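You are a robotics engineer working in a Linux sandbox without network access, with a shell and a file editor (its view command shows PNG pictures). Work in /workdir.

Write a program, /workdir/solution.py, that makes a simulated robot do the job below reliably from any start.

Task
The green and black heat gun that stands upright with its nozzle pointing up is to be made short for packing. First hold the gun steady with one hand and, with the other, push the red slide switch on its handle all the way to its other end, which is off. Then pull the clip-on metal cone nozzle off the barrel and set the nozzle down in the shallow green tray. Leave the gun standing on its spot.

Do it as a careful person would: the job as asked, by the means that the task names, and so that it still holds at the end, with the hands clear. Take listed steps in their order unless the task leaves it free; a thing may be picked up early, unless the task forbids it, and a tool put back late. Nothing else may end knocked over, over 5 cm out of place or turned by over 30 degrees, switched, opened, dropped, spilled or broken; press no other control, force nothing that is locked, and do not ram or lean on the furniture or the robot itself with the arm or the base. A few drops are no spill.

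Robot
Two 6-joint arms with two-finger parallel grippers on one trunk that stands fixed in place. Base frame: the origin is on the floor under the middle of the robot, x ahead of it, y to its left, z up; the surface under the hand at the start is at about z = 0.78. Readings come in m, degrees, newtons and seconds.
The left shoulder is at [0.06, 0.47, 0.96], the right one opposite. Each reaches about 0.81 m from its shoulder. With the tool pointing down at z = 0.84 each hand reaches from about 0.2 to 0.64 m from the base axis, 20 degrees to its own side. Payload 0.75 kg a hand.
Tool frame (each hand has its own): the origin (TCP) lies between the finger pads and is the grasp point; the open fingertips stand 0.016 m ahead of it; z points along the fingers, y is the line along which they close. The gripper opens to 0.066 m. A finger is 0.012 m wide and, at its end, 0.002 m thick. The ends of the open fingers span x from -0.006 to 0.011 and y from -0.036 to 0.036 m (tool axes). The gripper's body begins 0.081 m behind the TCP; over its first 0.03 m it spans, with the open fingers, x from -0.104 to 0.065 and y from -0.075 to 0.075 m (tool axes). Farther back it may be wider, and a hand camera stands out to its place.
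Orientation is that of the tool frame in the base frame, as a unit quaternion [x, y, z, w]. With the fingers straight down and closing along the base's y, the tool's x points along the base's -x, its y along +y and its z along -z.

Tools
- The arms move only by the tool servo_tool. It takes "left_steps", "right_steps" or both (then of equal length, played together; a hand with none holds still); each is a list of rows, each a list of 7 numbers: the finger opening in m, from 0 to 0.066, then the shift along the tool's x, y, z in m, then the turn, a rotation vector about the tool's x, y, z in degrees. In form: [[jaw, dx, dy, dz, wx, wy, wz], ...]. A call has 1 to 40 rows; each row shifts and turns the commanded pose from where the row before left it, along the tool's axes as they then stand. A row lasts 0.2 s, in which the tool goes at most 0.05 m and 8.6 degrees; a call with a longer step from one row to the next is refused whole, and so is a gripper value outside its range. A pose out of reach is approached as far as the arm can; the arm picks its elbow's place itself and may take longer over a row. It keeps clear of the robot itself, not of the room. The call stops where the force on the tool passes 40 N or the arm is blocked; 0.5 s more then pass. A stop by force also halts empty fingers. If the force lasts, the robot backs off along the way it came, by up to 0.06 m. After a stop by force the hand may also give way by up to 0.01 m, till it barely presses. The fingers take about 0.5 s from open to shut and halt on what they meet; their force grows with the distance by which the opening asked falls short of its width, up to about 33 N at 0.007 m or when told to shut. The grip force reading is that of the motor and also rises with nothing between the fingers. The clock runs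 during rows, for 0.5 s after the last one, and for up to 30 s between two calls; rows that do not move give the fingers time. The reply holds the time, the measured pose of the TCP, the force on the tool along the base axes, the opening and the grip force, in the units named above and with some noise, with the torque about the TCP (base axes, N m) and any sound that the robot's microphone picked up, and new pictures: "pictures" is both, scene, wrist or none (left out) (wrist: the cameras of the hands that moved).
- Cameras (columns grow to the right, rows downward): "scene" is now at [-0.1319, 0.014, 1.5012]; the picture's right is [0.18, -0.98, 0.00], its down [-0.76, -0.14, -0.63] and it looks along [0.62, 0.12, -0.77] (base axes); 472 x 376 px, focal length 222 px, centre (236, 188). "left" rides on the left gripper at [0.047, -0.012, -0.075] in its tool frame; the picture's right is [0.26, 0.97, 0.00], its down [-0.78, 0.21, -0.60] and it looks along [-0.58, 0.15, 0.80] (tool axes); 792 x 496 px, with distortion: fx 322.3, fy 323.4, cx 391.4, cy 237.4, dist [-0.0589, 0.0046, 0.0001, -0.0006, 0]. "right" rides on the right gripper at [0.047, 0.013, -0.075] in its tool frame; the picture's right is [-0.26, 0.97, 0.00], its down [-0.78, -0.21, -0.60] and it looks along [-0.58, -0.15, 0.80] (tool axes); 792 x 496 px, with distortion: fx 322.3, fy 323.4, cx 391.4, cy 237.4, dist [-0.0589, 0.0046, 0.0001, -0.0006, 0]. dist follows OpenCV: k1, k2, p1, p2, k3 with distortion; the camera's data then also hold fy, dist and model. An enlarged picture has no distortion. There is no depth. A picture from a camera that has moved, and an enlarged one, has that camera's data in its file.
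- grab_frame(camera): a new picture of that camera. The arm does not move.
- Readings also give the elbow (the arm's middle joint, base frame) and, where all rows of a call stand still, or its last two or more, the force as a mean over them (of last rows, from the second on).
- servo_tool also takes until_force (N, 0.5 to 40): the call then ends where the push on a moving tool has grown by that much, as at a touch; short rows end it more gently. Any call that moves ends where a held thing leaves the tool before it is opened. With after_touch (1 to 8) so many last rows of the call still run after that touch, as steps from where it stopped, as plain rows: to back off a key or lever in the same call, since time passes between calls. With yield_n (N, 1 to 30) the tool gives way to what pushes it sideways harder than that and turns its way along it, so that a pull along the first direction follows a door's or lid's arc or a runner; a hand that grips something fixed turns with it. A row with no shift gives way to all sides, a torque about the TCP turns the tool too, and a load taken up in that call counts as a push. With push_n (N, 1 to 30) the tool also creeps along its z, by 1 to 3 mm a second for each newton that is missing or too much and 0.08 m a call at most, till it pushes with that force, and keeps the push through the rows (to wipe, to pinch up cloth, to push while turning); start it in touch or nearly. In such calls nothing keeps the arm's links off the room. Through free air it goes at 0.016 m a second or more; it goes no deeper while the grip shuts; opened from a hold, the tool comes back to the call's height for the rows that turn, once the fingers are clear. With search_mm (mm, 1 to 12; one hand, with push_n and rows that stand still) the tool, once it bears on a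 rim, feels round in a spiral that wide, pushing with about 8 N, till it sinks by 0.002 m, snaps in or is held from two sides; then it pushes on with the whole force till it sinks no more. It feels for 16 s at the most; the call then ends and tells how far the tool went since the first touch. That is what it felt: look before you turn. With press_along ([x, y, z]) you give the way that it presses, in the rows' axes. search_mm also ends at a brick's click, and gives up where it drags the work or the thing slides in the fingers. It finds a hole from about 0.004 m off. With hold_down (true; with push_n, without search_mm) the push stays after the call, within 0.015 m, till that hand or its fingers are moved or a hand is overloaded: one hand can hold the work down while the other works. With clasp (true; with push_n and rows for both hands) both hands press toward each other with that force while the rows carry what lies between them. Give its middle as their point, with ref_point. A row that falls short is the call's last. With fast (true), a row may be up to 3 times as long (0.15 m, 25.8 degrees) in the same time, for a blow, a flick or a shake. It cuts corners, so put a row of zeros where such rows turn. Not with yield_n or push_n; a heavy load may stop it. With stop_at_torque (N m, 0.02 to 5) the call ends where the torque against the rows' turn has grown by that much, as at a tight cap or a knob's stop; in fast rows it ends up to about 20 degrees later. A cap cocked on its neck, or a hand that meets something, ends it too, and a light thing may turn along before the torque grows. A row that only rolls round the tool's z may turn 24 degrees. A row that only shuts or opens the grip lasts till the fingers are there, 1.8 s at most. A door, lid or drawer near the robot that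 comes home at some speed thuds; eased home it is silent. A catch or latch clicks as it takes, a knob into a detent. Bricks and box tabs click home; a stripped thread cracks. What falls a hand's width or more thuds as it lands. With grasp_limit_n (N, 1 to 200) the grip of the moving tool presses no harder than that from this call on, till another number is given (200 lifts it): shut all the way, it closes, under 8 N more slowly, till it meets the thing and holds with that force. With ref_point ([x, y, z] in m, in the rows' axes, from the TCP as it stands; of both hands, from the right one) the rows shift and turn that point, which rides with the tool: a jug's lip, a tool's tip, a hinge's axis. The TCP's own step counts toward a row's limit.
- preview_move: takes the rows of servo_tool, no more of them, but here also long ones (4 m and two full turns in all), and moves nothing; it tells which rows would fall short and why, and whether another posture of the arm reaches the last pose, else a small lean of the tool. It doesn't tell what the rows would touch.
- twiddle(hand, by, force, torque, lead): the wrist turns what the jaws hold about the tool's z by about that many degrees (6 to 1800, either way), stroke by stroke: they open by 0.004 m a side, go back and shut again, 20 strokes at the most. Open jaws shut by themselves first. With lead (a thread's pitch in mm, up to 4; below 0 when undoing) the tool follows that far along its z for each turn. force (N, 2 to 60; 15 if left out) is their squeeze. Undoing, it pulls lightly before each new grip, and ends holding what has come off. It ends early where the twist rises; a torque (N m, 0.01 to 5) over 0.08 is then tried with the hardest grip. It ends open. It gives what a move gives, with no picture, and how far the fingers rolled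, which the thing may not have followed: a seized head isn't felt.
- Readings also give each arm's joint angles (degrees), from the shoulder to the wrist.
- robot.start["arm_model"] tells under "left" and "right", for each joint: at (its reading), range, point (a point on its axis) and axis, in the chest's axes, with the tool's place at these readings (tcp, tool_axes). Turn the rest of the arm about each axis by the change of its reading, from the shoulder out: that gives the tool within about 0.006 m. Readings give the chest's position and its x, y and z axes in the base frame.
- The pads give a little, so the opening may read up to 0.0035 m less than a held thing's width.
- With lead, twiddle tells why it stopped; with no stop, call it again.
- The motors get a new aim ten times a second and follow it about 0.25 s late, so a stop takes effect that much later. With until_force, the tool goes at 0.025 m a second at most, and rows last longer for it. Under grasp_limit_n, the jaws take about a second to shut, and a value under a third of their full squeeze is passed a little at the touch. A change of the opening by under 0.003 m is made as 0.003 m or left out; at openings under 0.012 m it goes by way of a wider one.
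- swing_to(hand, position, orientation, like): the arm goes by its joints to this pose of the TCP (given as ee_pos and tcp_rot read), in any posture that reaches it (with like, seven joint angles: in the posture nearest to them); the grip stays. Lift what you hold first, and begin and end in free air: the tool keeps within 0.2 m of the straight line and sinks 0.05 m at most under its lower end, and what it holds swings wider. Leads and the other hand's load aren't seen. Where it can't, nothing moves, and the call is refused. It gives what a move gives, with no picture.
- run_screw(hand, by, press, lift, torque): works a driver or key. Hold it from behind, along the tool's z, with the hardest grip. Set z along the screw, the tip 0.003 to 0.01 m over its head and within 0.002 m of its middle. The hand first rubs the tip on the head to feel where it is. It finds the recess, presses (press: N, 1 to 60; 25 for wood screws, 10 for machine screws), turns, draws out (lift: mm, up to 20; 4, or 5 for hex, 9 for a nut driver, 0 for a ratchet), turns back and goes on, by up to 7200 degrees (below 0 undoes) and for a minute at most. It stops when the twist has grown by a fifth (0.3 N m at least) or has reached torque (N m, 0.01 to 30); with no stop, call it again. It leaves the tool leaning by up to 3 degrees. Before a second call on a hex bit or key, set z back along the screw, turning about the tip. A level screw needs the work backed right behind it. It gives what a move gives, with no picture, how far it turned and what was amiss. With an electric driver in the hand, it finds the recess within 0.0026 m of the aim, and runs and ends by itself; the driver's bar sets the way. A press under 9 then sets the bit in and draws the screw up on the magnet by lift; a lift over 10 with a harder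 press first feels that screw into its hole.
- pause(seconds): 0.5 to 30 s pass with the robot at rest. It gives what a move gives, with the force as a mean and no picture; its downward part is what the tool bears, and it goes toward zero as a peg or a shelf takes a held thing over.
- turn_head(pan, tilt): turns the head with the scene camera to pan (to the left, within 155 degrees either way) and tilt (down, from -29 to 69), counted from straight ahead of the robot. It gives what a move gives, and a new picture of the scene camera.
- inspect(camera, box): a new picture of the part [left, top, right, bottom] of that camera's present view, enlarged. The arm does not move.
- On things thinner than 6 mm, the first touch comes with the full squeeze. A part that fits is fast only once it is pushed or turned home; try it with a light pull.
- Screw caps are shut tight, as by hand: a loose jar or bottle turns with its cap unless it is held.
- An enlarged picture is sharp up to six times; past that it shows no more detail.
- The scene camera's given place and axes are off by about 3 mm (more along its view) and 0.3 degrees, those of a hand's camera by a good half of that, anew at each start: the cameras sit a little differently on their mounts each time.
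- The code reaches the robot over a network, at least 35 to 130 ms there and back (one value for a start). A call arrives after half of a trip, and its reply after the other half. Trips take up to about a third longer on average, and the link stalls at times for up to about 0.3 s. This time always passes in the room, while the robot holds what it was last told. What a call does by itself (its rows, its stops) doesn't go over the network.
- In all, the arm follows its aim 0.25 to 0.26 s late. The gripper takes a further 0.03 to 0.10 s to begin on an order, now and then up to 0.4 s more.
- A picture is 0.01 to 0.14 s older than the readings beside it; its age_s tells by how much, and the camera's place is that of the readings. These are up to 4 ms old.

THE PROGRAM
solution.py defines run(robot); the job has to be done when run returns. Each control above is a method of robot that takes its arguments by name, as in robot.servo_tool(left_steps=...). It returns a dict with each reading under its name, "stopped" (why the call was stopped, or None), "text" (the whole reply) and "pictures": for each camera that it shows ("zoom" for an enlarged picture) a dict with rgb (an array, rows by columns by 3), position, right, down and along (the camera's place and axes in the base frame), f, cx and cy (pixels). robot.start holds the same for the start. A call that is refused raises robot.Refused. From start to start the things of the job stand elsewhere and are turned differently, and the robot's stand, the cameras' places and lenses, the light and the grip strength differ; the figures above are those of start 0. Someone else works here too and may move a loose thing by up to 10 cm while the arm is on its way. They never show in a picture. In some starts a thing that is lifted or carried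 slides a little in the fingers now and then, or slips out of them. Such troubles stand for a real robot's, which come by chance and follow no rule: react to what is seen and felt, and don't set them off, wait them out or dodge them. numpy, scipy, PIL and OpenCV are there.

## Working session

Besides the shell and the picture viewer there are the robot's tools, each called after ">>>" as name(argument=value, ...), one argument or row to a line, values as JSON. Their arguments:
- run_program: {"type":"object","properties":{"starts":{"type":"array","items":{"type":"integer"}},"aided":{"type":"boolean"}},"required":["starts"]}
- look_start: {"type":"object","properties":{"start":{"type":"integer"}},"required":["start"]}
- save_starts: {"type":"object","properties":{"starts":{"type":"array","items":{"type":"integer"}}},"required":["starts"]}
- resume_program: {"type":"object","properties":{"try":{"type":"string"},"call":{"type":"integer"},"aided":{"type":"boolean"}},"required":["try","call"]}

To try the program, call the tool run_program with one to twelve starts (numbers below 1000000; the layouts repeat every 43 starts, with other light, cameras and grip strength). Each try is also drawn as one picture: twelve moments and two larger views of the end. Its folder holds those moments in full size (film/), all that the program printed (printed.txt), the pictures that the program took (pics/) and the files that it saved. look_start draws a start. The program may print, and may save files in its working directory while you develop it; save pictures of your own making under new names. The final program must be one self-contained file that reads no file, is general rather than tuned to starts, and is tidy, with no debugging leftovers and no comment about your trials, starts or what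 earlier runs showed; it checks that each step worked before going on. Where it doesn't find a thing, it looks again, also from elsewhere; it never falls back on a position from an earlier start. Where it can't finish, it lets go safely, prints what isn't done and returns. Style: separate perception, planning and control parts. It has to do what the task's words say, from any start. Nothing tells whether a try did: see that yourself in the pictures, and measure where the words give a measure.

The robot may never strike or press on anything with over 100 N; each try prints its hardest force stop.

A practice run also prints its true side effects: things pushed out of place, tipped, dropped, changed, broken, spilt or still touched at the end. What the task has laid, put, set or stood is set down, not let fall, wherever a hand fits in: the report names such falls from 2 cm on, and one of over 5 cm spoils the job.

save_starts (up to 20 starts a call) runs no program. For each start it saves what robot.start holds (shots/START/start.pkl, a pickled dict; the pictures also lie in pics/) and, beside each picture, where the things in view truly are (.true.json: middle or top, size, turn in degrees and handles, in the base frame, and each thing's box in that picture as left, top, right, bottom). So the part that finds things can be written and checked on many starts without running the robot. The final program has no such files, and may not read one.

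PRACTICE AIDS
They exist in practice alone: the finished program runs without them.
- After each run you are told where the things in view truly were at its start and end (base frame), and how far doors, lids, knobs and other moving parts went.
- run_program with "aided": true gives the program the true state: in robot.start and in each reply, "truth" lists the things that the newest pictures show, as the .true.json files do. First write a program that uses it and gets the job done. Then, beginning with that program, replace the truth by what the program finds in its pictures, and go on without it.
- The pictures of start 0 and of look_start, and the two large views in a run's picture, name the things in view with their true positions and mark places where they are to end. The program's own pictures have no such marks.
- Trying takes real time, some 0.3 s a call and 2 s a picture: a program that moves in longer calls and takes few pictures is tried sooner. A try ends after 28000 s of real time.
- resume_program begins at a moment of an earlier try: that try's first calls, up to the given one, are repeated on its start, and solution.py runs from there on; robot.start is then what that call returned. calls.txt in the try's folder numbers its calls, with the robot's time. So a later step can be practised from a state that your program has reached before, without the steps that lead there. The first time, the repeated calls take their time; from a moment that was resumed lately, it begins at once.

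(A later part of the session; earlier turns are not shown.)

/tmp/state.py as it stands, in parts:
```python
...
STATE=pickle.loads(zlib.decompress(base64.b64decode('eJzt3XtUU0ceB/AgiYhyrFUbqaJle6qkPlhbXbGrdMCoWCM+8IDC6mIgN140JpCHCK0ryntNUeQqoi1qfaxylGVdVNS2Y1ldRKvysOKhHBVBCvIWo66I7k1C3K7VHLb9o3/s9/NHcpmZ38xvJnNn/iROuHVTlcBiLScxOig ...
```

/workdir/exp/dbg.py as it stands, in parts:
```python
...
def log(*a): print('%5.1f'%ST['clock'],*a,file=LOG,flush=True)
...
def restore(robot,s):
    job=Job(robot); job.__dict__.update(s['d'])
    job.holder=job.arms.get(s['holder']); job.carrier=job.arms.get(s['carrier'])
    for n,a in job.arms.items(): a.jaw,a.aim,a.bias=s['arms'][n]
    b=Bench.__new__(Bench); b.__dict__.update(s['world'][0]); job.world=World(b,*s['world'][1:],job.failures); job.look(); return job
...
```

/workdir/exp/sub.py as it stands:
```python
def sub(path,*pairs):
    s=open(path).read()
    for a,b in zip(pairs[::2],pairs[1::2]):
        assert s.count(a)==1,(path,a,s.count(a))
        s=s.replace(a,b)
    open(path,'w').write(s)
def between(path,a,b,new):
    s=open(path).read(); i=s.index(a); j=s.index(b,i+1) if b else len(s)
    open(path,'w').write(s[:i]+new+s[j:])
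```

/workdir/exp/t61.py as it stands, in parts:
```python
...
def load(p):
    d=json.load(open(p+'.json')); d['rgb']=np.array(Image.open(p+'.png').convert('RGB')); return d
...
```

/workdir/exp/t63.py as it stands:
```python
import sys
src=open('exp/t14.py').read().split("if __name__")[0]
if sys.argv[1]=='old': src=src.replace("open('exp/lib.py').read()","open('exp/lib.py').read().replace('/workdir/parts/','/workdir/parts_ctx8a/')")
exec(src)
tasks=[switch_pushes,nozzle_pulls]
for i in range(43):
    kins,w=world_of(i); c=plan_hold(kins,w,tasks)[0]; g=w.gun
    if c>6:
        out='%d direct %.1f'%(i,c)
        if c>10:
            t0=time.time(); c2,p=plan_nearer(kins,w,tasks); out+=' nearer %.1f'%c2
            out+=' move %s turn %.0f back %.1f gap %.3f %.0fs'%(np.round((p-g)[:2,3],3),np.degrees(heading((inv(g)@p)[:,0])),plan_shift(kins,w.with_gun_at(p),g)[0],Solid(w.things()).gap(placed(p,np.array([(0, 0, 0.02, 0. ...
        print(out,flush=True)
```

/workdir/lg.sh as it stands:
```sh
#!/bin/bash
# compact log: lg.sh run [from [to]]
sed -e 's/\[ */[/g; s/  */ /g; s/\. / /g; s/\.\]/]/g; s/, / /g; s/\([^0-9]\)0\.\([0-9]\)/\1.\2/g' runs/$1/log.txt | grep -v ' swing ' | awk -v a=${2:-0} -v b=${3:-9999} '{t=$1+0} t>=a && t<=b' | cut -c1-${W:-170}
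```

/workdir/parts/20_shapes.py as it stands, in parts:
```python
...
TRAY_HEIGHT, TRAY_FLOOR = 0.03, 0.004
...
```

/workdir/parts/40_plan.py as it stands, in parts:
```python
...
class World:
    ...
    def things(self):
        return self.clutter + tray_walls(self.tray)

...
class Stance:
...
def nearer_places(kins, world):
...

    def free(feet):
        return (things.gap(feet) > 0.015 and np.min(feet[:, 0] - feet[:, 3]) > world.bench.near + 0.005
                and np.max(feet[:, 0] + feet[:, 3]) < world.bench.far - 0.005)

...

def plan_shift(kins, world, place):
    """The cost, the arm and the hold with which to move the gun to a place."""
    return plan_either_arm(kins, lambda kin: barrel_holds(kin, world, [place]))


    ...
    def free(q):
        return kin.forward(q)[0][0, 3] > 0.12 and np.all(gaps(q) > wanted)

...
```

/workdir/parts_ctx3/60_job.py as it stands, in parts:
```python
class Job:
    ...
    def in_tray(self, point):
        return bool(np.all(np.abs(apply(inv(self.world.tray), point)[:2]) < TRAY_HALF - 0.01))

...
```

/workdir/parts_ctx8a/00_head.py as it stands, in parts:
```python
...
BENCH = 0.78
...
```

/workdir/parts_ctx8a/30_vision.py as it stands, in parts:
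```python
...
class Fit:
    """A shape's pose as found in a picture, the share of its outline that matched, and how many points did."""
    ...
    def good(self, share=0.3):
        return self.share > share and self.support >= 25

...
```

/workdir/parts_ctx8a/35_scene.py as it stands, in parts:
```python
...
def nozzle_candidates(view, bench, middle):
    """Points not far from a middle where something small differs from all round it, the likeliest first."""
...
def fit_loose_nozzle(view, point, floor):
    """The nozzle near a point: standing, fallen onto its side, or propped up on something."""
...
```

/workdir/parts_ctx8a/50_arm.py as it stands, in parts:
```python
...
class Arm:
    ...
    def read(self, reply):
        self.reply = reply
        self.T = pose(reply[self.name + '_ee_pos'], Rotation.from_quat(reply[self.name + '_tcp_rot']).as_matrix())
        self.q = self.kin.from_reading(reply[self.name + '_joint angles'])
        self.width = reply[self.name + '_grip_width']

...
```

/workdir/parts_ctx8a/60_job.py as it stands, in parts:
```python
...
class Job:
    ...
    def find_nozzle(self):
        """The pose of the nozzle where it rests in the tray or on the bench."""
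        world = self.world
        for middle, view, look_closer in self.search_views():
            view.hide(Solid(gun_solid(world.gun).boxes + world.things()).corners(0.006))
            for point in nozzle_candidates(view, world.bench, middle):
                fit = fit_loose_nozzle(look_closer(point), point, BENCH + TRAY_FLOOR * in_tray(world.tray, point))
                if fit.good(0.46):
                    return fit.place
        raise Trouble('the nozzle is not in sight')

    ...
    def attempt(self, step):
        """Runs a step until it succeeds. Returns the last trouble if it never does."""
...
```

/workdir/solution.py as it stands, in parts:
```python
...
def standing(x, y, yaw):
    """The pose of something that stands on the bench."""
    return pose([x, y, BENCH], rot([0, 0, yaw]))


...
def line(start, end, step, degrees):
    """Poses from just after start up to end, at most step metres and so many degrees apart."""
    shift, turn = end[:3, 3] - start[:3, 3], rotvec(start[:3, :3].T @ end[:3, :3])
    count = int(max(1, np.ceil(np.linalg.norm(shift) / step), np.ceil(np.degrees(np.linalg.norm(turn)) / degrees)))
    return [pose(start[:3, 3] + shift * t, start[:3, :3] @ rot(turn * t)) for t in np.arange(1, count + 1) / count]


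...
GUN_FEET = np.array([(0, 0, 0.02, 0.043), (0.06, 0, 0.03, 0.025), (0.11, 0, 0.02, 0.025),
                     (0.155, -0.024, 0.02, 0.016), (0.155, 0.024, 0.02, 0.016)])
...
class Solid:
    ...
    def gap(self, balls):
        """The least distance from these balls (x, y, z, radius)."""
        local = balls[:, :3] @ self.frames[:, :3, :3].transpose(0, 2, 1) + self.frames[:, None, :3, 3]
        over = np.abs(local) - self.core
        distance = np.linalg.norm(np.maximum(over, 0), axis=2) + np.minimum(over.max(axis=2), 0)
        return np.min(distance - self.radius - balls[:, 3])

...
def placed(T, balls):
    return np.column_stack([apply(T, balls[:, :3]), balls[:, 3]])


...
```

View /workdir/m1.png

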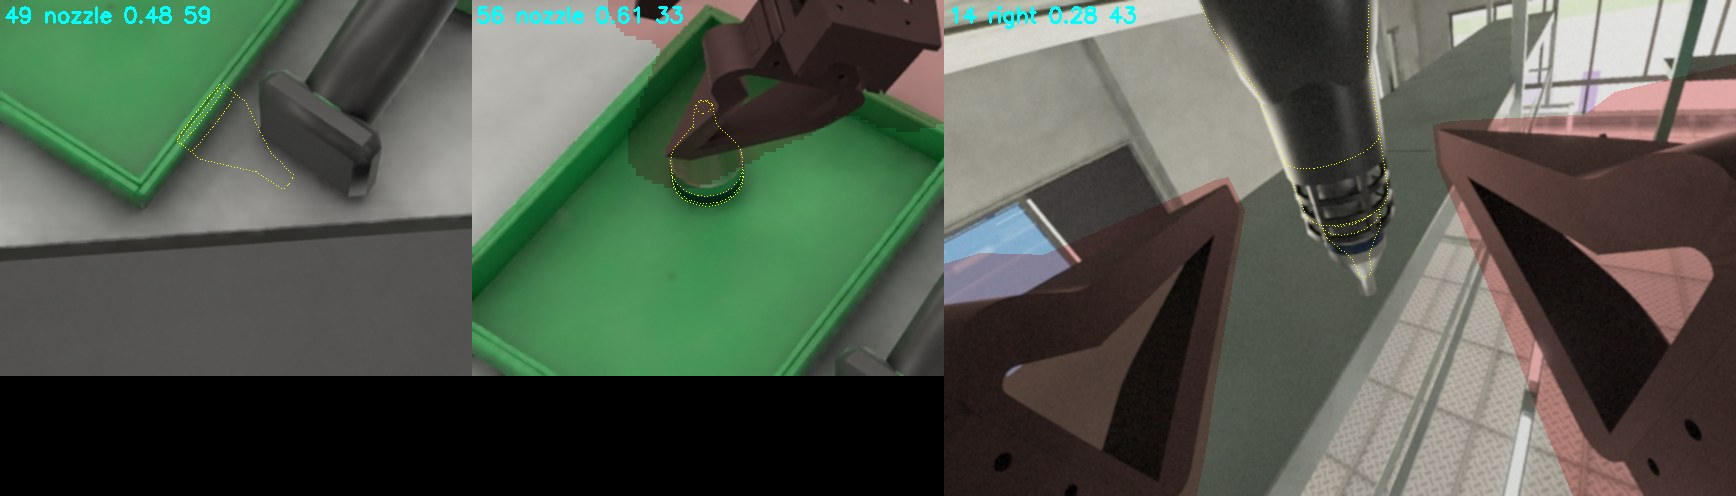

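```bash
cd /workdir && sed -n 100,212p parts/30_vision.py; ls runs/063_start3018/pics | grep -E '^(18[89]|19[0-3])'; grep -h "nozzle ov" runs/05[7-9]*/log.txt runs/06[23]*/log.txt | awk '{print $5,$6}' | sort -n | tr '\n' ';'
```

```text
def find_edges(view, shape, place, reach):
    """Looks across the predicted outline, reach pixels either way, for the edges of the picture.
    Returns the outline's points, their directions, the pixels found and each one's weight."""
    points, outward, inner, outer = shape.outline(view, place)
    mix, pixels = edge_signals(inner, outer), view.pixels(apply(place, points))
    depth = depth_needed(view, apply(place, points), inner, outer)
    use = mix.any(axis=1) & view.free(pixels, depth)
    points, outward, inner, outer, mix, pixels, depth = (
        v[use] for v in (points, outward, inner, outer, mix, pixels, depth))
    if not use.any():
        return points, outward, pixels, np.zeros(0)
    steps = np.arange(-reach - 1.5, reach + 1.6, 0.5)
    across = pixels[:, None] + steps[:, None] * outward[:, None]
    along = (outward[:, ::-1] * [1, -1])[:, None]
    profile = sum(cv2.remap(view.rgb, np.float32(across + k * along), None, cv2.INTER_LINEAR,
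                            borderMode=cv2.BORDER_REPLICATE) for k in (-1.5, 0, 1.5)) / 3
    signal = np.einsum('nsk,nk->ns', profile, mix)
    fall = (signal[:, :-4] - signal[:, 4:]) / (profile.mean(axis=(1, 2))[:, None] + 20)
    fall = np.where(((inner == METAL) & (outer == BACKGROUND))[:, None], np.abs(fall), fall)
    steps = steps[2:-2]
    row = np.arange(len(fall))
    best = np.argmax((fall * np.exp(-0.5 * (steps / reach) ** 2))[:, 1:-1], axis=1) + 1
    before, peak, after = fall[row, best - 1], fall[row, best], fall[row, best + 1]
    offset = steps[best] + 0.5 * np.clip(0.5 * (before - after) / (before - 2 * peak + after - 1e-9), -1, 1)
    found = pixels + offset[:, None] * outward
    clear = (peak > 0.06) & (peak >= before) & (peak >= after) & view.free(found, depth)
    trust = np.select([inner == CAGE, np.isin(inner, VIVID) | np.isin(outer, VIVID)], [0.5, 1.5], 1.0)
    return points, outward, found, clear * np.minimum(peak / 0.2, 1) * trust


def best_shifts(view, shape, place, reach, count):
    """The shifts in the picture, up to reach pixels, at which the outline matches best, with their scores."""
    points, outward, inner, outer = shape.outline(view, place, 8)
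    pixels, mix = view.pixels(apply(place, points)), edge_signals(inner, outer)
    pad = int(reach) + 12
    soft = np.pad(cv2.GaussianBlur(view.rgb, (0, 0), 3), ((pad, pad), (pad, pad), (0, 0)), 'edge')
    level = soft.mean(axis=2) + 20
    tinted, dark, cover = soft / level[..., None], -0.5 * np.log(level), np.pad(view.cover, pad)
    depths = depth_needed(view, apply(place, points), inner, outer)
    shifts = np.arange(-(int(reach) // 3), int(reach) // 3 + 1) * 3
    score = np.zeros((len(shifts), len(shifts)))
    for pixel, way, channels, colour, depth in zip(pixels, outward, mix, inner, depths):
        if channels.any():
            inside, outside = (np.ix_(v + pad + shifts, u + pad + shifts)
                               for u, v in np.round([pixel - 5 * way, pixel + 5 * way]).astype(int))
            fall = dark[inside] - dark[outside] if channels.sum() else (tinted[inside] - tinted[outside]) @ channels
            fall = np.abs(fall) if colour == METAL and channels.sum() else fall
            free = np.minimum(cover[inside], cover[outside]) >= depth
            score += np.clip(fall / 0.25, -0.3, 1) * free * (3 if colour == RED else 1)
    rows, columns = np.nonzero(score == ndimage.maximum_filter(score, 5))
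    order = np.argsort(-score[rows, columns])[:count]
    return [(np.array([shifts[columns[i]], shifts[rows[i]]]), score[rows[i], columns[i]]) for i in order]


class Fit:
    """A shape's pose as found in a picture, the share of its outline that matched, and how many points did."""

    def __init__(self, place, share, support):
        self.place, self.share, self.support = place, share, support

    def good(self, share=0.3):
        return self.share > share and self.support >= 25

    def merit(self):
        return self.share * np.sqrt(self.support)


def refine_pose(view, shape, prior, pivot, spread, start=None, reaches=(12, 8, 5, 3, 3)):
    """Fits the outline to the picture. The pose may leave the prior by a turn about the pivot and a
    shift; spread holds the six standard deviations of these, in base axes."""
    def moved(x):
        turn = rot(x[:3])
        return pose(pivot + x[3:] - turn @ pivot, turn) @ prior

    spread, x = np.asarray(spread, float), np.zeros(6)
    if start is not None:
        change = start @ inv(prior)
        x = np.r_[rotvec(change[:3, :3]), apply(change, pivot) - pivot]
    share = support = 0
    for reach in reaches:
        points, outward, found, weight = find_edges(view, shape, moved(x), reach)
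        if np.count_nonzero(weight) < 12:
            return Fit(prior, 0, 0)

        def misses(x):
            return np.sum((view.pixels(apply(moved(x), points)) - found) * outward, axis=1)

        miss, scale = misses(x), reach / 4
        slopes = np.column_stack([(misses(x + 1e-6 * e) - miss) / 1e-6 for e in np.eye(6)])
        step = np.zeros(6)
        for i in range(10):
            soft = scale * (3 if i < 2 else 1)
            w = 0.3 * weight ** 2 / (soft ** 2 + (miss + slopes @ step) ** 2)
            step = np.linalg.solve(slopes.T @ (slopes * w[:, None]) + np.diag(spread ** -2),
                                   -slopes.T @ (w * miss) - x / spread ** 2)
        x = x + step
        distance = np.linalg.norm(apply(moved(x), points) - view.T[:3, 3], axis=1)
        matched = (np.abs(misses(x)) < np.maximum(1.5, 0.001 * view.focal[0] / distance)) & (weight > 0)
        share, support = matched.mean(), int(matched.sum())
    return Fit(moved(x), share, support)


def search_pose(view, shape, prior, pivot, spread, reach):
    """Like refine_pose, for a prior that may be reach pixels off."""
    points = shape.outline(view, prior, 8)[0]
    if len(points) < 10:
        return Fit(prior, 0, 0)
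    eye, middle = view.T[:3, 3], apply(prior, points.mean(axis=0))
    pixel, distance = view.pixels(middle), np.linalg.norm(middle - eye)
    fits = [refine_pose(view, shape, prior, pivot, spread,
                        shifted(prior, eye + distance * view.rays(pixel + shift) - middle), (16, 12, 8, 5, 3, 3))
            for shift, _ in best_shifts(view, shape, prior, reach, 3)]
    return max(fits, key=lambda fit: fit.support * fit.share)
188_left.json
188_left.png
0.22 29;0.25 45;0.27 38;0.34 35;0.37 46;0.48 59;0.61 33;0.61 66;0.61 78;0.62 68;0.62 74;0.63 68;0.63 69;0.63 74;0.65 72;0.66 70;0.66 74;0.66 76;0.66 77;0.66 77;0.67 74;0.67 74;0.67 74;0.67 75;0.67 76;0.67 76;0.67 78;0.68 73;0.68 75;0.68 75;0.68 76;0.68 80;0.68 80;0.68 81;0.69 74;0.70 73;0.70 78;0.70 81;0.70 82;0.71 80;0.71 83;0.71 93;0.72 76;0.72 77;0.72 77;0.72 84;0.73 80;0.73 84;0.74 76;0.74 79;0.77 86;0.78 87;
```

```bash
cd /workdir && python3 - <<'EOF'
exec(open('exp/sub.py').read())
sub('parts/60_job.py','''            for point in nozzle_candidates(view, world.bench, middle):
                fit = fit_loose_nozzle(look_closer(point), point, BENCH + TRAY_FLOOR * in_tray(world.tray, point))
                if fit.good(0.46):
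                    return fit.place
''','''            fits = [fit_loose_nozzle(look_closer(point), point, BENCH + TRAY_FLOOR * in_tray(world.tray, point))
                    for point in nozzle_candidates(view, world.bench, middle)]
            if any(fit.good(0.46) for fit in fits):
                return max((fit for fit in fits if fit.good(0.46)), key=Fit.merit).place
''')
EOF
cat res.sh; python3 -c "
import pickle; print(list(pickle.load(open('runs/063_start3018/states.pkl','rb'))))"
cat > /tmp/x1.py <<'EOF'
def experiment(robot):
    job=restore(robot,STATE)
    log('RESULT',job.attempt(job.nozzle_to_tray))
EOF
./res.sh 063_start3018 190 /tmp/x1.py
```

```text
#!/bin/bash
# res.sh RUN CALL experiment.py : dev build that restores the job's state at a checkpoint (STATE) and runs experiment(robot)
cd /workdir; python3 - "$1" "$2" <<'P' > /tmp/state.py
import sys,pickle,base64,zlib
s=pickle.load(open(f'runs/{sys.argv[1]}/states.pkl','rb'))[int(sys.argv[2])]
print('import base64,zlib\nSTATE=pickle.loads(zlib.decompress(base64.b64decode(%r)))'%base64.b64encode(zlib.compress(s)).decode())
P
./dev.sh /tmp/state.py $3
[5, 124, 157, 190, 192, 196, 207]
```

>>> resume_program(
  try="063_start3018",
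  call=190,
  aided=true,
)

```text
start 3018: the program ran to its end; ended at 214 s after 8 calls; force stops 0; side effects: none; picture: runs/064_start3018/film.png
truly, at the start (base frame, m): standing heat gun middle [0.327, -0.29, 0.906], turned -160.0 degrees; standing heat gun switch middle [0.324, -0.28, 0.868], slid to 0.016 (shut 0.0, open 0.016); clip-on cone nozzle middle [0.35, -0.351, 1.046], turned -160.0 degrees; passed tray top [0.371, -0.007, 0.784], turned 142.0 degrees
truly, at the end (base frame, m): standing heat gun middle [0.316, -0.154, 0.906], turned -133.0 degrees; clip-on cone nozzle middle [0.421, -0.004, 0.814], turned -76.0 degrees; passed tray top [0.371, -0.007, 0.784], turned 142.0 degrees; parts tray middle [0.39, -0.663, 0.84], turned 89.0 degrees
truly, parts that move: standing heat gun switch slides from 0 (shut) to 16 (open) mm: 16 at the start, -0 to 16 on the way, 0 at the end
```

```bash
cd /workdir && W=190 ./lg.sh 064_start3018; python3 - <<'EOF'
from PIL import Image
import glob
ims=[Image.open(f) for f in sorted(glob.glob('/workdir/runs/064_start3018/ov*.jpg'))[-3:]]
W=Image.new('RGB',(sum(i.width for i in ims),max(i.height for i in ims)));x=0
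for i in ims: W.paste(i,(x,0)); x+=i.width
W.save('/workdir/m1.png')
EOF
```

```text
 .0 clear_hands call 1
 .0 survey call 1
206.5 scene ov 1 .68 149 [.3618 -.1954] yaw 227.3 g[.316 -.154 .906] y-133.0 t0 sw.0 n[.421 -.004 .814] t0
206.5 on gun False [('.33' 58) ('.30' 52) ('.29' 59)]
206.5 find_nozzle call 4
206.5 nozzle ov 2 .50 61 [.248 -.0522 .7942] [-.5594 -.7436 -.3661] g[.316 -.154 .906] y-133.0 t0 sw.0 n[.421 -.004 .814] t0
206.5 nozzle ov 3 .69 73 [.4208 -.0008 .8098] [-.0098 .0083 .9999] g[.316 -.154 .906] y-133.0 t0 sw.0 n[.421 -.004 .814] t0
206.5 nozzle ov 4 .33 34 [.2155 -.1246 .8131] [.9026 .0166 .4301] g[.316 -.154 .906] y-133.0 t0 sw.0 n[.421 -.004 .814] t0
206.5 RESULT None
206.5 end cpu 9 g[.316 -.154 .906] y-133.0 t0 sw.0 n[.421 -.004 .814] t0
```

View /workdir/m1.png

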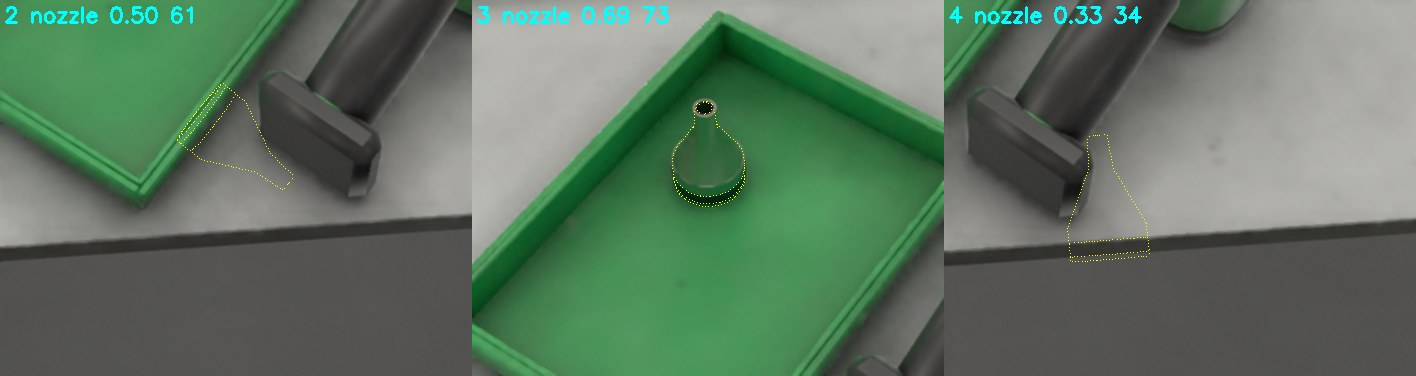

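```bash
cd /workdir && python3 - <<'EOF'
exec(open('exp/sub.py').read())
sub('parts/60_job.py','''            if any(fit.good(0.46) for fit in fits):
                return max((fit for fit in fits if fit.good(0.46)), key=Fit.merit).place
''','''            fits = [fit for fit in fits if fit.good(0.46)]
            if fits:
                return max(fits, key=Fit.merit).place
''')
between('parts/40_plan.py','    def free(feet):','def plan_shift','''    def free(place):
        feet = placed(place, GUN_FEET)
        return (things.gap(feet) > 0.015 and np.min(feet[:, 0] - feet[:, 3]) > world.bench.near + 0.005
                and np.max(feet[:, 0] + feet[:, 3]) < world.bench.far - 0.005
                and all(things.gap(placed(T, GUN_FEET)) >= nearest for T in line(world.gun, place, 0.02, 8)))

    steps = np.arange(-20, 21) * 0.01
    moves = sorted(itertools.product(steps, steps, np.radians(np.arange(-75, 76, 25))), key=effort)
    return filter(free, (standing(*(here + [dx, dy]), yaw + turn) for dx, dy, turn in moves if np.hypot(dx, dy) > 0.02))


''')
EOF
./build.sh parts/*.py; python3 exp/lint.py; awk 'length>120' solution.py; diff solution_060.py solution.py; python3 exp/t63.py new; cp -r parts parts_ctx8b; cp solution.py solution_065.py
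```

```text
1909 lines; functions without docstring: ['run', '__init__', '__init__', 'views_from_hands']
311a312,313
> GUN_FEET = np.array([(0, 0, 0.02, 0.043), (0.06, 0, 0.03, 0.025), (0.11, 0, 0.02, 0.025),
>                      (0.155, -0.024, 0.02, 0.016), (0.155, 0.024, 0.02, 0.016)])
917a920
>             cost += postures_through(kin, [T @ grip for T in line(world.gun, place, 0.035, 10)])[0]
1090,1104c1093,1110
<     """Free places near the gun's own at which both arms reach it better, the best first."""
<     x, y, yaw = *world.gun[:2, 3], heading(world.gun[:, 0])
<     outline = np.array([(0, 0, 0.02, 0.043), (0.06, 0, 0.03, 0.025), (0.11, 0, 0.02, 0.025),
<                         (0.155, -0.024, 0.02, 0.016), (0.155, 0.024, 0.02, 0.016)])
<     things, options = Solid(world.things()), []
<     nearest = min(things.gap(placed(world.gun, outline)), 0.015)
<     for dx, dy, turn in itertools.product(np.arange(-3, 4) * 0.025, np.arange(-9, 10) * 0.02, np.radians([-25, 0, 25])):
<         place = standing(x + dx, y + dy, yaw + turn)
<         feet = placed(place, outline)
<         reach = max(np.linalg.norm(place[:2, 3] - kin.shoulder[:2]) for kin in kins.values())
<         if (np.hypot(dx, dy) > 0.02 and np.min(feet[:, 0] - feet[:, 3]) > world.bench.near + 0.005
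<                 and np.max(feet[:, 0] + feet[:, 3]) < world.bench.far - 0.005 and things.gap(feet) > 0.015
<                 and min(things.gap(placed(T, outline)) for T in line(world.gun, place, 0.02, 8)) >= nearest):
<             options.append((np.hypot(dx, dy) + 0.05 * abs(turn) + 4 * max(reach - 0.72, 0), place))
<     return [place for _, place in sorted(options, key=lambda option: option[0])]
---
>     """Places to which the gun can be carried low over the bench. Those come first at which
>     both arms reach it well after a short move."""
>     here, yaw, things = world.gun[:2, 3], heading(world.gun[:, 0]), Solid(world.things())
>     nearest = min(things.gap(placed(world.gun, GUN_FEET)), 0.015)
> 
>     def effort(move):
>         reach = max(np.linalg.norm(here + move[:2] - kin.shoulder[:2]) for kin in kins.values())
>         return np.hypot(*move[:2]) + 0.05 * abs(move[2]) + 4 * max(reach - 0.72, 0)
> 
>     def free(place):
>         feet = placed(place, GUN_FEET)
>         return (things.gap(feet) > 0.015 and np.min(feet[:, 0] - feet[:, 3]) > world.bench.near + 0.005
>                 and np.max(feet[:, 0] + feet[:, 3]) < world.bench.far - 0.005
>                 and all(things.gap(placed(T, GUN_FEET)) >= nearest for T in line(world.gun, place, 0.02, 8)))
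> 
>     steps = np.arange(-20, 21) * 0.01
>     moves = sorted(itertools.product(steps, steps, np.radians(np.arange(-75, 76, 25))), key=effort)
>     return filter(free, (standing(*(here + [dx, dy]), yaw + turn) for dx, dy, turn in moves if np.hypot(dx, dy) > 0.02))
1472,1475c1478,1482
<             for point in nozzle_candidates(view, world.bench, middle):
<                 fit = fit_loose_nozzle(look_closer(point), point, BENCH + TRAY_FLOOR * in_tray(world.tray, point))
<                 if fit.good(0.46):
<                     return fit.place
---
>             fits = [fit_loose_nozzle(look_closer(point), point, BENCH + TRAY_FLOOR * in_tray(world.tray, point))
>                     for point in nozzle_candidates(view, world.bench, middle)]
>             fits = [fit for fit in fits if fit.good(0.46)]
>             if fits:
>                 return max(fits, key=Fit.merit).place
1 direct 7.9
8 direct inf nearer 3.9 move [0.01 0.15] turn 25 back 0.3 gap 0.016 2s
12 direct inf nearer 3.2 move [-0.03  0.11] turn -0 back 0.2 gap 0.058 2s
20 direct inf nearer 0.9 move [-0.01  0.09] turn -0 back 0.3 gap 0.024 2s
31 direct inf nearer 1.0 move [0.   0.09] turn 0 back 1.0 gap 0.018 2s
36 direct inf nearer 2.7 move [-0.04  0.06] turn -0 back 0.0 gap 0.161 2s
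37 direct inf nearer 3.1 move [-0.09  0.09] turn -0 back 0.1 gap 0.015 2s
39 direct inf nearer 1.5 move [-0.07  0.09] turn 0 back 0.1 gap 0.098 2s
42 direct 8.1
```

>>> run_program(
  starts=[8637,8608,8612,8620,8631,8636,8639,8600,8601,8602,8603,8604],
)

```text
start 8637: the program ran to its end; ended at 251 s after 235 calls; force stops 0; side effects: none; picture: runs/065_start8637/film.png
truly, at the start (base frame, m): standing heat gun middle [0.422, -0.301, 0.906], turned -88.0 degrees; standing heat gun switch middle [0.411, -0.301, 0.868], slid to 0.016 (shut 0.0, open 0.016); clip-on cone nozzle middle [0.487, -0.298, 1.046], turned -88.0 degrees; passed tray top [0.432, -0.049, 0.784], turned 16.0 degrees
truly, at the end (base frame, m): standing heat gun middle [0.421, -0.304, 0.906], turned -88.0 degrees; standing heat gun switch middle [0.425, -0.304, 0.874], slid to 0.0 (shut 0.0, open 0.016); clip-on cone nozzle middle [0.423, -0.03, 0.814], turned -164.0 degrees; passed tray top [0.432, -0.049, 0.784], turned 16.0 degrees
truly, parts that move: standing heat gun switch slides from 0 (shut) to 16 (open) mm: 16 at the start, -0 to 16 on the way, 0 at the end

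start 8608: the program ran to its end; ended at 353 s after 342 calls; force stops 0; side effects: none; picture: runs/065_start8608/film.png
truly, at the start (base frame, m): standing heat gun middle [0.327, -0.29, 0.906], turned -160.0 degrees; standing heat gun switch middle [0.324, -0.28, 0.868], slid to 0.016 (shut 0.0, open 0.016); clip-on cone nozzle middle [0.35, -0.351, 1.046], turned -160.0 degrees; passed tray top [0.371, -0.007, 0.784], turned 142.0 degrees
truly, at the end (base frame, m): standing heat gun middle [0.327, -0.287, 0.906], turned -161.0 degrees; standing heat gun switch middle [0.328, -0.291, 0.874], slid to 0.0001 (shut 0.0, open 0.016); clip-on cone nozzle middle [0.437, -0.02, 0.814], turned 138.0 degrees; passed tray top [0.373, -0.004, 0.784], turned 142.0 degrees; parts tray middle [0.39, -0.663, 0.84], turned 89.0 degrees
truly, parts that move: standing heat gun switch slides from 0 (shut) to 16 (open) mm: 16 at the start, -0 to 16 on the way, 0.1 at the end

start 8612: the program ran to its end; ended at 250 s after 239 calls; force stops 0; side effects: none; picture: runs/065_start8612/film.png
truly, at the start (base frame, m): standing heat gun middle [0.395, -0.225, 0.906], turned -176.0 degrees; standing heat gun switch middle [0.395, -0.214, 0.868], slid to 0.016 (shut 0.0, open 0.016); clip-on cone nozzle middle [0.4, -0.29, 1.046], turned -176.0 degrees; passed tray top [0.423, 0.177, 0.784], turned -83.0 degrees; parts tray middle [0.39, -0.611, 0.84], turned 89.0 degrees
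truly, at the end (base frame, m): standing heat gun middle [0.4, -0.227, 0.906], turned -176.0 degrees; standing heat gun switch middle [0.4, -0.231, 0.874], slid to 0.0 (shut 0.0, open 0.016); clip-on cone nozzle middle [0.411, 0.148, 0.814], turned 167.0 degrees; passed tray top [0.423, 0.179, 0.784], turned -83.0 degrees; parts tray middle [0.39, -0.611, 0.84], turned 89.0 degrees
truly, parts that move: standing heat gun switch slides from 0 (shut) to 16 (open) mm: 16 at the start, -0 to 16 on the way, 0 at the end

start 8620: the program ran to its end; ended at 239 s after 229 calls; force stops 0; side effects: none; picture: runs/065_start8620/film.png
truly, at the start (base frame, m): standing heat gun middle [0.328, -0.318, 0.906], turned -45.0 degrees; standing heat gun switch middle [0.321, -0.326, 0.868], slid to 0.016 (shut 0.0, open 0.016); clip-on cone nozzle middle [0.374, -0.272, 1.046], turned -45.0 degrees; passed tray top [0.366, 0.03, 0.784], turned 120.0 degrees; parts tray middle [0.39, -0.666, 0.84], turned 89.0 degrees
truly, at the end (base frame, m): standing heat gun middle [0.328, -0.319, 0.906], turned -45.0 degrees; standing heat gun switch middle [0.331, -0.316, 0.874], slid to 0.0 (shut 0.0, open 0.016); clip-on cone nozzle middle [0.353, 0.015, 0.814], turned -117.0 degrees; passed tray top [0.372, 0.022, 0.784], turned 121.0 degrees; parts tray middle [0.39, -0.666, 0.84], turned 89.0 degrees
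truly, parts that move: standing heat gun switch slides from 0 (shut) to 16 (open) mm: 16 at the start, -0 to 16 on the way, 0 at the end

start 8631: the program ran to its end; ended at 265 s after 248 calls; force stops 0; side effects: none; picture: runs/065_start8631/film.png
truly, at the start (base frame, m): standing heat gun middle [0.305, -0.357, 0.906], turned 37.0 degrees; standing heat gun switch middle [0.311, -0.366, 0.868], slid to 0.016 (shut 0.0, open 0.016); clip-on cone nozzle middle [0.266, -0.305, 1.046], turned 37.0 degrees; passed tray top [0.408, -0.096, 0.784], turned 92.0 degrees
truly, at the end (base frame, m): standing heat gun middle [0.318, -0.346, 0.906], turned 43.0 degrees; standing heat gun switch middle [0.316, -0.343, 0.874], slid to 0.0 (shut 0.0, open 0.016); clip-on cone nozzle middle [0.432, -0.093, 0.814], turned -90.0 degrees; passed tray top [0.418, -0.092, 0.784], turned 94.0 degrees
truly, parts that move: standing heat gun switch slides from 0 (shut) to 16 (open) mm: 16 at the start, -0 to 16 on the way, 0 at the end

start 8636: the program ran to its end; ended at 277 s after 250 calls; force stops 0; side effects: none; picture: runs/065_start8636/film.png
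truly, at the start (base frame, m): standing heat gun middle [0.456, -0.145, 0.906], turned -122.0 degrees; standing heat gun switch middle [0.446, -0.139, 0.868], slid to 0.016 (shut 0.0, open 0.016); clip-on cone nozzle middle [0.511, -0.179, 1.046], turned -122.0 degrees; passed tray top [0.401, 0.242, 0.784], turned -16.0 degrees; passed tray middle [0.401, 0.242, 0.795], turned -16.0 degrees
truly, at the end (base frame, m): standing heat gun middle [0.46, -0.14, 0.906], turned -122.0 degrees; standing heat gun switch middle [0.463, -0.143, 0.874], slid to 0.0 (shut 0.0, open 0.016); clip-on cone nozzle middle [0.458, 0.247, 0.814], turned -62.0 degrees; passed tray top [0.403, 0.242, 0.784], turned -16.0 degrees; parts tray middle [0.444, -0.6, 0.84], turned 89.0 degrees
truly, parts that move: standing heat gun switch slides from 0 (shut) to 16 (open) mm: 16 at the start, -0 to 16 on the way, 0 at the end

start 8639: the program ran to its end; ended at 251 s after 229 calls; force stops 0; side effects: none; picture: runs/065_start8639/film.png
truly, at the start (base frame, m): standing heat gun middle [0.467, -0.314, 0.906], turned -10.0 degrees; standing heat gun switch middle [0.465, -0.325, 0.868], slid to 0.016 (shut 0.0, open 0.016); clip-on cone nozzle middle [0.478, -0.25, 1.046], turned -10.0 degrees; passed tray top [0.399, 0.066, 0.784], turned 2.0 degrees
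truly, at the end (base frame, m): standing heat gun middle [0.465, -0.315, 0.906], turned -10.0 degrees; standing heat gun switch middle [0.465, -0.311, 0.874], slid to 0.0 (shut 0.0, open 0.016); clip-on cone nozzle middle [0.363, 0.037, 0.814], turned -34.0 degrees; passed tray top [0.399, 0.066, 0.784], turned 2.0 degrees
truly, parts that move: standing heat gun switch slides from 0 (shut) to 16 (open) mm: 16 at the start, -0 to 16 on the way, 0 at the end

start 8600: the program ran to its end; ended at 179 s after 164 calls; force stops 0; side effects: none; picture: runs/065_start8600/film.png
truly, at the start (base frame, m): standing heat gun middle [0.431, -0.027, 0.906], turned -74.0 degrees; standing heat gun switch middle [0.42, -0.03, 0.868], slid to 0.016 (shut 0.0, open 0.016); clip-on cone nozzle middle [0.493, -0.009, 1.046], turned -74.0 degrees; passed tray top [0.36, 0.246, 0.784], turned 5.0 degrees; passed tray middle [0.36, 0.246, 0.795], turned 5.0 degrees
truly, at the end (base frame, m): standing heat gun middle [0.431, -0.033, 0.906], turned -73.0 degrees; standing heat gun switch middle [0.435, -0.032, 0.874], slid to 0.0 (shut 0.0, open 0.016); clip-on cone nozzle middle [0.416, 0.244, 0.814], turned -2.0 degrees; passed tray top [0.364, 0.243, 0.784], turned 5.0 degrees; parts tray middle [0.39, -0.419, 0.84], turned 89.0 degrees
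truly, parts that move: standing heat gun switch slides from 0 (shut) to 16 (open) mm: 16 at the start, -0 to 16 on the way, 0 at the end

start 8601: the program ran to its end; ended at 188 s after 183 calls; force stops 0; side effects: none; picture: runs/065_start8601/film.png
truly, at the start (base frame, m): standing heat gun middle [0.406, -0.252, 0.906], turned -3.0 degrees; standing heat gun switch middle [0.406, -0.263, 0.868], slid to 0.016 (shut 0.0, open 0.016); clip-on cone nozzle middle [0.41, -0.187, 1.046], turned -3.0 degrees; passed tray top [0.384, 0.221, 0.784], turned 40.0 degrees
truly, at the end (base frame, m): standing heat gun middle [0.41, -0.249, 0.906], turned -3.0 degrees; standing heat gun switch middle [0.41, -0.245, 0.874], slid to 0.0 (shut 0.0, open 0.016); clip-on cone nozzle middle [0.367, 0.162, 0.814], turned -47.0 degrees; passed tray top [0.386, 0.215, 0.784], turned 40.0 degrees; parts tray middle [0.44, -0.569, 0.84], turned 89.0 degrees
truly, parts that move: standing heat gun switch slides from 0 (shut) to 16 (open) mm: 16 at the start, -0 to 16 on the way, 0 at the end

start 8602: the program ran to its end; ended at 156 s after 148 calls; force stops 0; side effects: none; picture: runs/065_start8602/film.png
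truly, at the start (base frame, m): standing heat gun middle [0.397, -0.016, 0.906], turned -142.0 degrees; standing heat gun switch middle [0.391, -0.007, 0.868], slid to 0.016 (shut 0.0, open 0.016); clip-on cone nozzle middle [0.437, -0.067, 1.046], turned -142.0 degrees; passed tray top [0.327, 0.224, 0.784], turned -13.0 degrees; passed tray middle [0.327, 0.224, 0.795], turned -13.0 degrees
truly, at the end (base frame, m): standing heat gun middle [0.4, -0.018, 0.906], turned -143.0 degrees; standing heat gun switch middle [0.403, -0.021, 0.874], slid to 0.0 (shut 0.0, open 0.016); clip-on cone nozzle middle [0.39, 0.232, 0.814], turned -52.0 degrees; passed tray top [0.332, 0.224, 0.784], turned -13.0 degrees; parts tray middle [0.446, -0.5, 0.84], turned 89.0 degrees
truly, parts that move: standing heat gun switch slides from 0 (shut) to 16 (open) mm: 16 at the start, -0 to 16 on the way, 0 at the end

start 8603: the program ran to its end; ended at 266 s after 233 calls; force stops 0; side effects: none; picture: runs/065_start8603/film.png
truly, at the start (base frame, m): standing heat gun middle [0.389, -0.08, 0.906], turned 105.0 degrees; standing heat gun switch middle [0.399, -0.077, 0.868], slid to 0.016 (shut 0.0, open 0.016); clip-on cone nozzle middle [0.326, -0.096, 1.046], turned 105.0 degrees; passed tray top [0.366, 0.271, 0.784], turned -8.0 degrees; passed tray middle [0.366, 0.271, 0.795], turned -8.0 degrees
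truly, at the end (base frame, m): standing heat gun middle [0.382, -0.075, 0.906], turned 106.0 degrees; clip-on cone nozzle middle [0.415, 0.278, 0.814], turned -152.0 degrees; passed tray top [0.376, 0.271, 0.784], turned -8.0 degrees; parts tray middle [0.44, -0.434, 0.84], turned 89.0 degrees
truly, parts that move: standing heat gun switch slides from 0 (shut) to 16 (open) mm: 16 at the start, -0 to 16 on the way, 0 at the end

start 8604: the program ran to its end; ended at 247 s after 239 calls; force stops 0; side effects: none; picture: runs/065_start8604/film.png
truly, at the start (base frame, m): standing heat gun middle [0.404, -0.045, 0.906], turned 3.0 degrees; standing heat gun switch middle [0.405, -0.056, 0.868], slid to 0.016 (shut 0.0, open 0.016); clip-on cone nozzle middle [0.401, 0.02, 1.046], turned 3.0 degrees; passed tray top [0.363, 0.216, 0.784], turned -116.0 degrees; passed tray middle [0.363, 0.216, 0.795], turned -116.0 degrees
truly, at the end (base frame, m): standing heat gun middle [0.409, -0.046, 0.906], turned 4.0 degrees; standing heat gun switch middle [0.409, -0.042, 0.874], slid to 0.0 (shut 0.0, open 0.016); clip-on cone nozzle middle [0.327, 0.171, 0.814], turned -39.0 degrees; passed tray top [0.355, 0.221, 0.784], turned -117.0 degrees; parts tray middle [0.44, -0.45, 0.84], turned 89.0 degrees
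truly, parts that move: standing heat gun switch slides from 0 (shut) to 16 (open) mm: 16 at the start, -0 to 16 on the way, 0 at the end
```

```bash
cd /workdir && cat > exp/ends.py <<'EOF'
import sys,glob
from PIL import Image,ImageDraw
ds=sorted(glob.glob(f'/workdir/runs/{sys.argv[1]}_start*'))
W=Image.new('RGB',(4*400,300*((len(ds)+3)//4)))
for k,d in enumerate(ds):
    f=sorted(glob.glob(d+'/film/*.png'))
    f=[x for x in f if 'end' not in x.split('/')[-1]][-1]
    im=Image.open(f).convert('RGB'); w,h=im.size
    im=im.crop((int(.2*w),int(.22*h),int(.8*w),int(.78*h))).resize((400,300),Image.LANCZOS)
    ImageDraw.Draw(im).text((4,4),d.split('start')[1],fill=(255,255,0)); W.paste(im,(400*(k%4),300*(k//4)))
    p=open(d+'/printed.txt').read().strip()
    if p: print(d,p)
W.save('/workdir/m1.png')
EOF
ls runs/065_start8600/film; python3 exp/ends.py 065
```

```text
00_0s.png
01_12s.png
02_23s.png
03_35s.png
04_53s.png
05_70s.png
06_87s.png
07_105s.png
08_126s.png
09_133s.png
10_161s.png
11_179s.png
```

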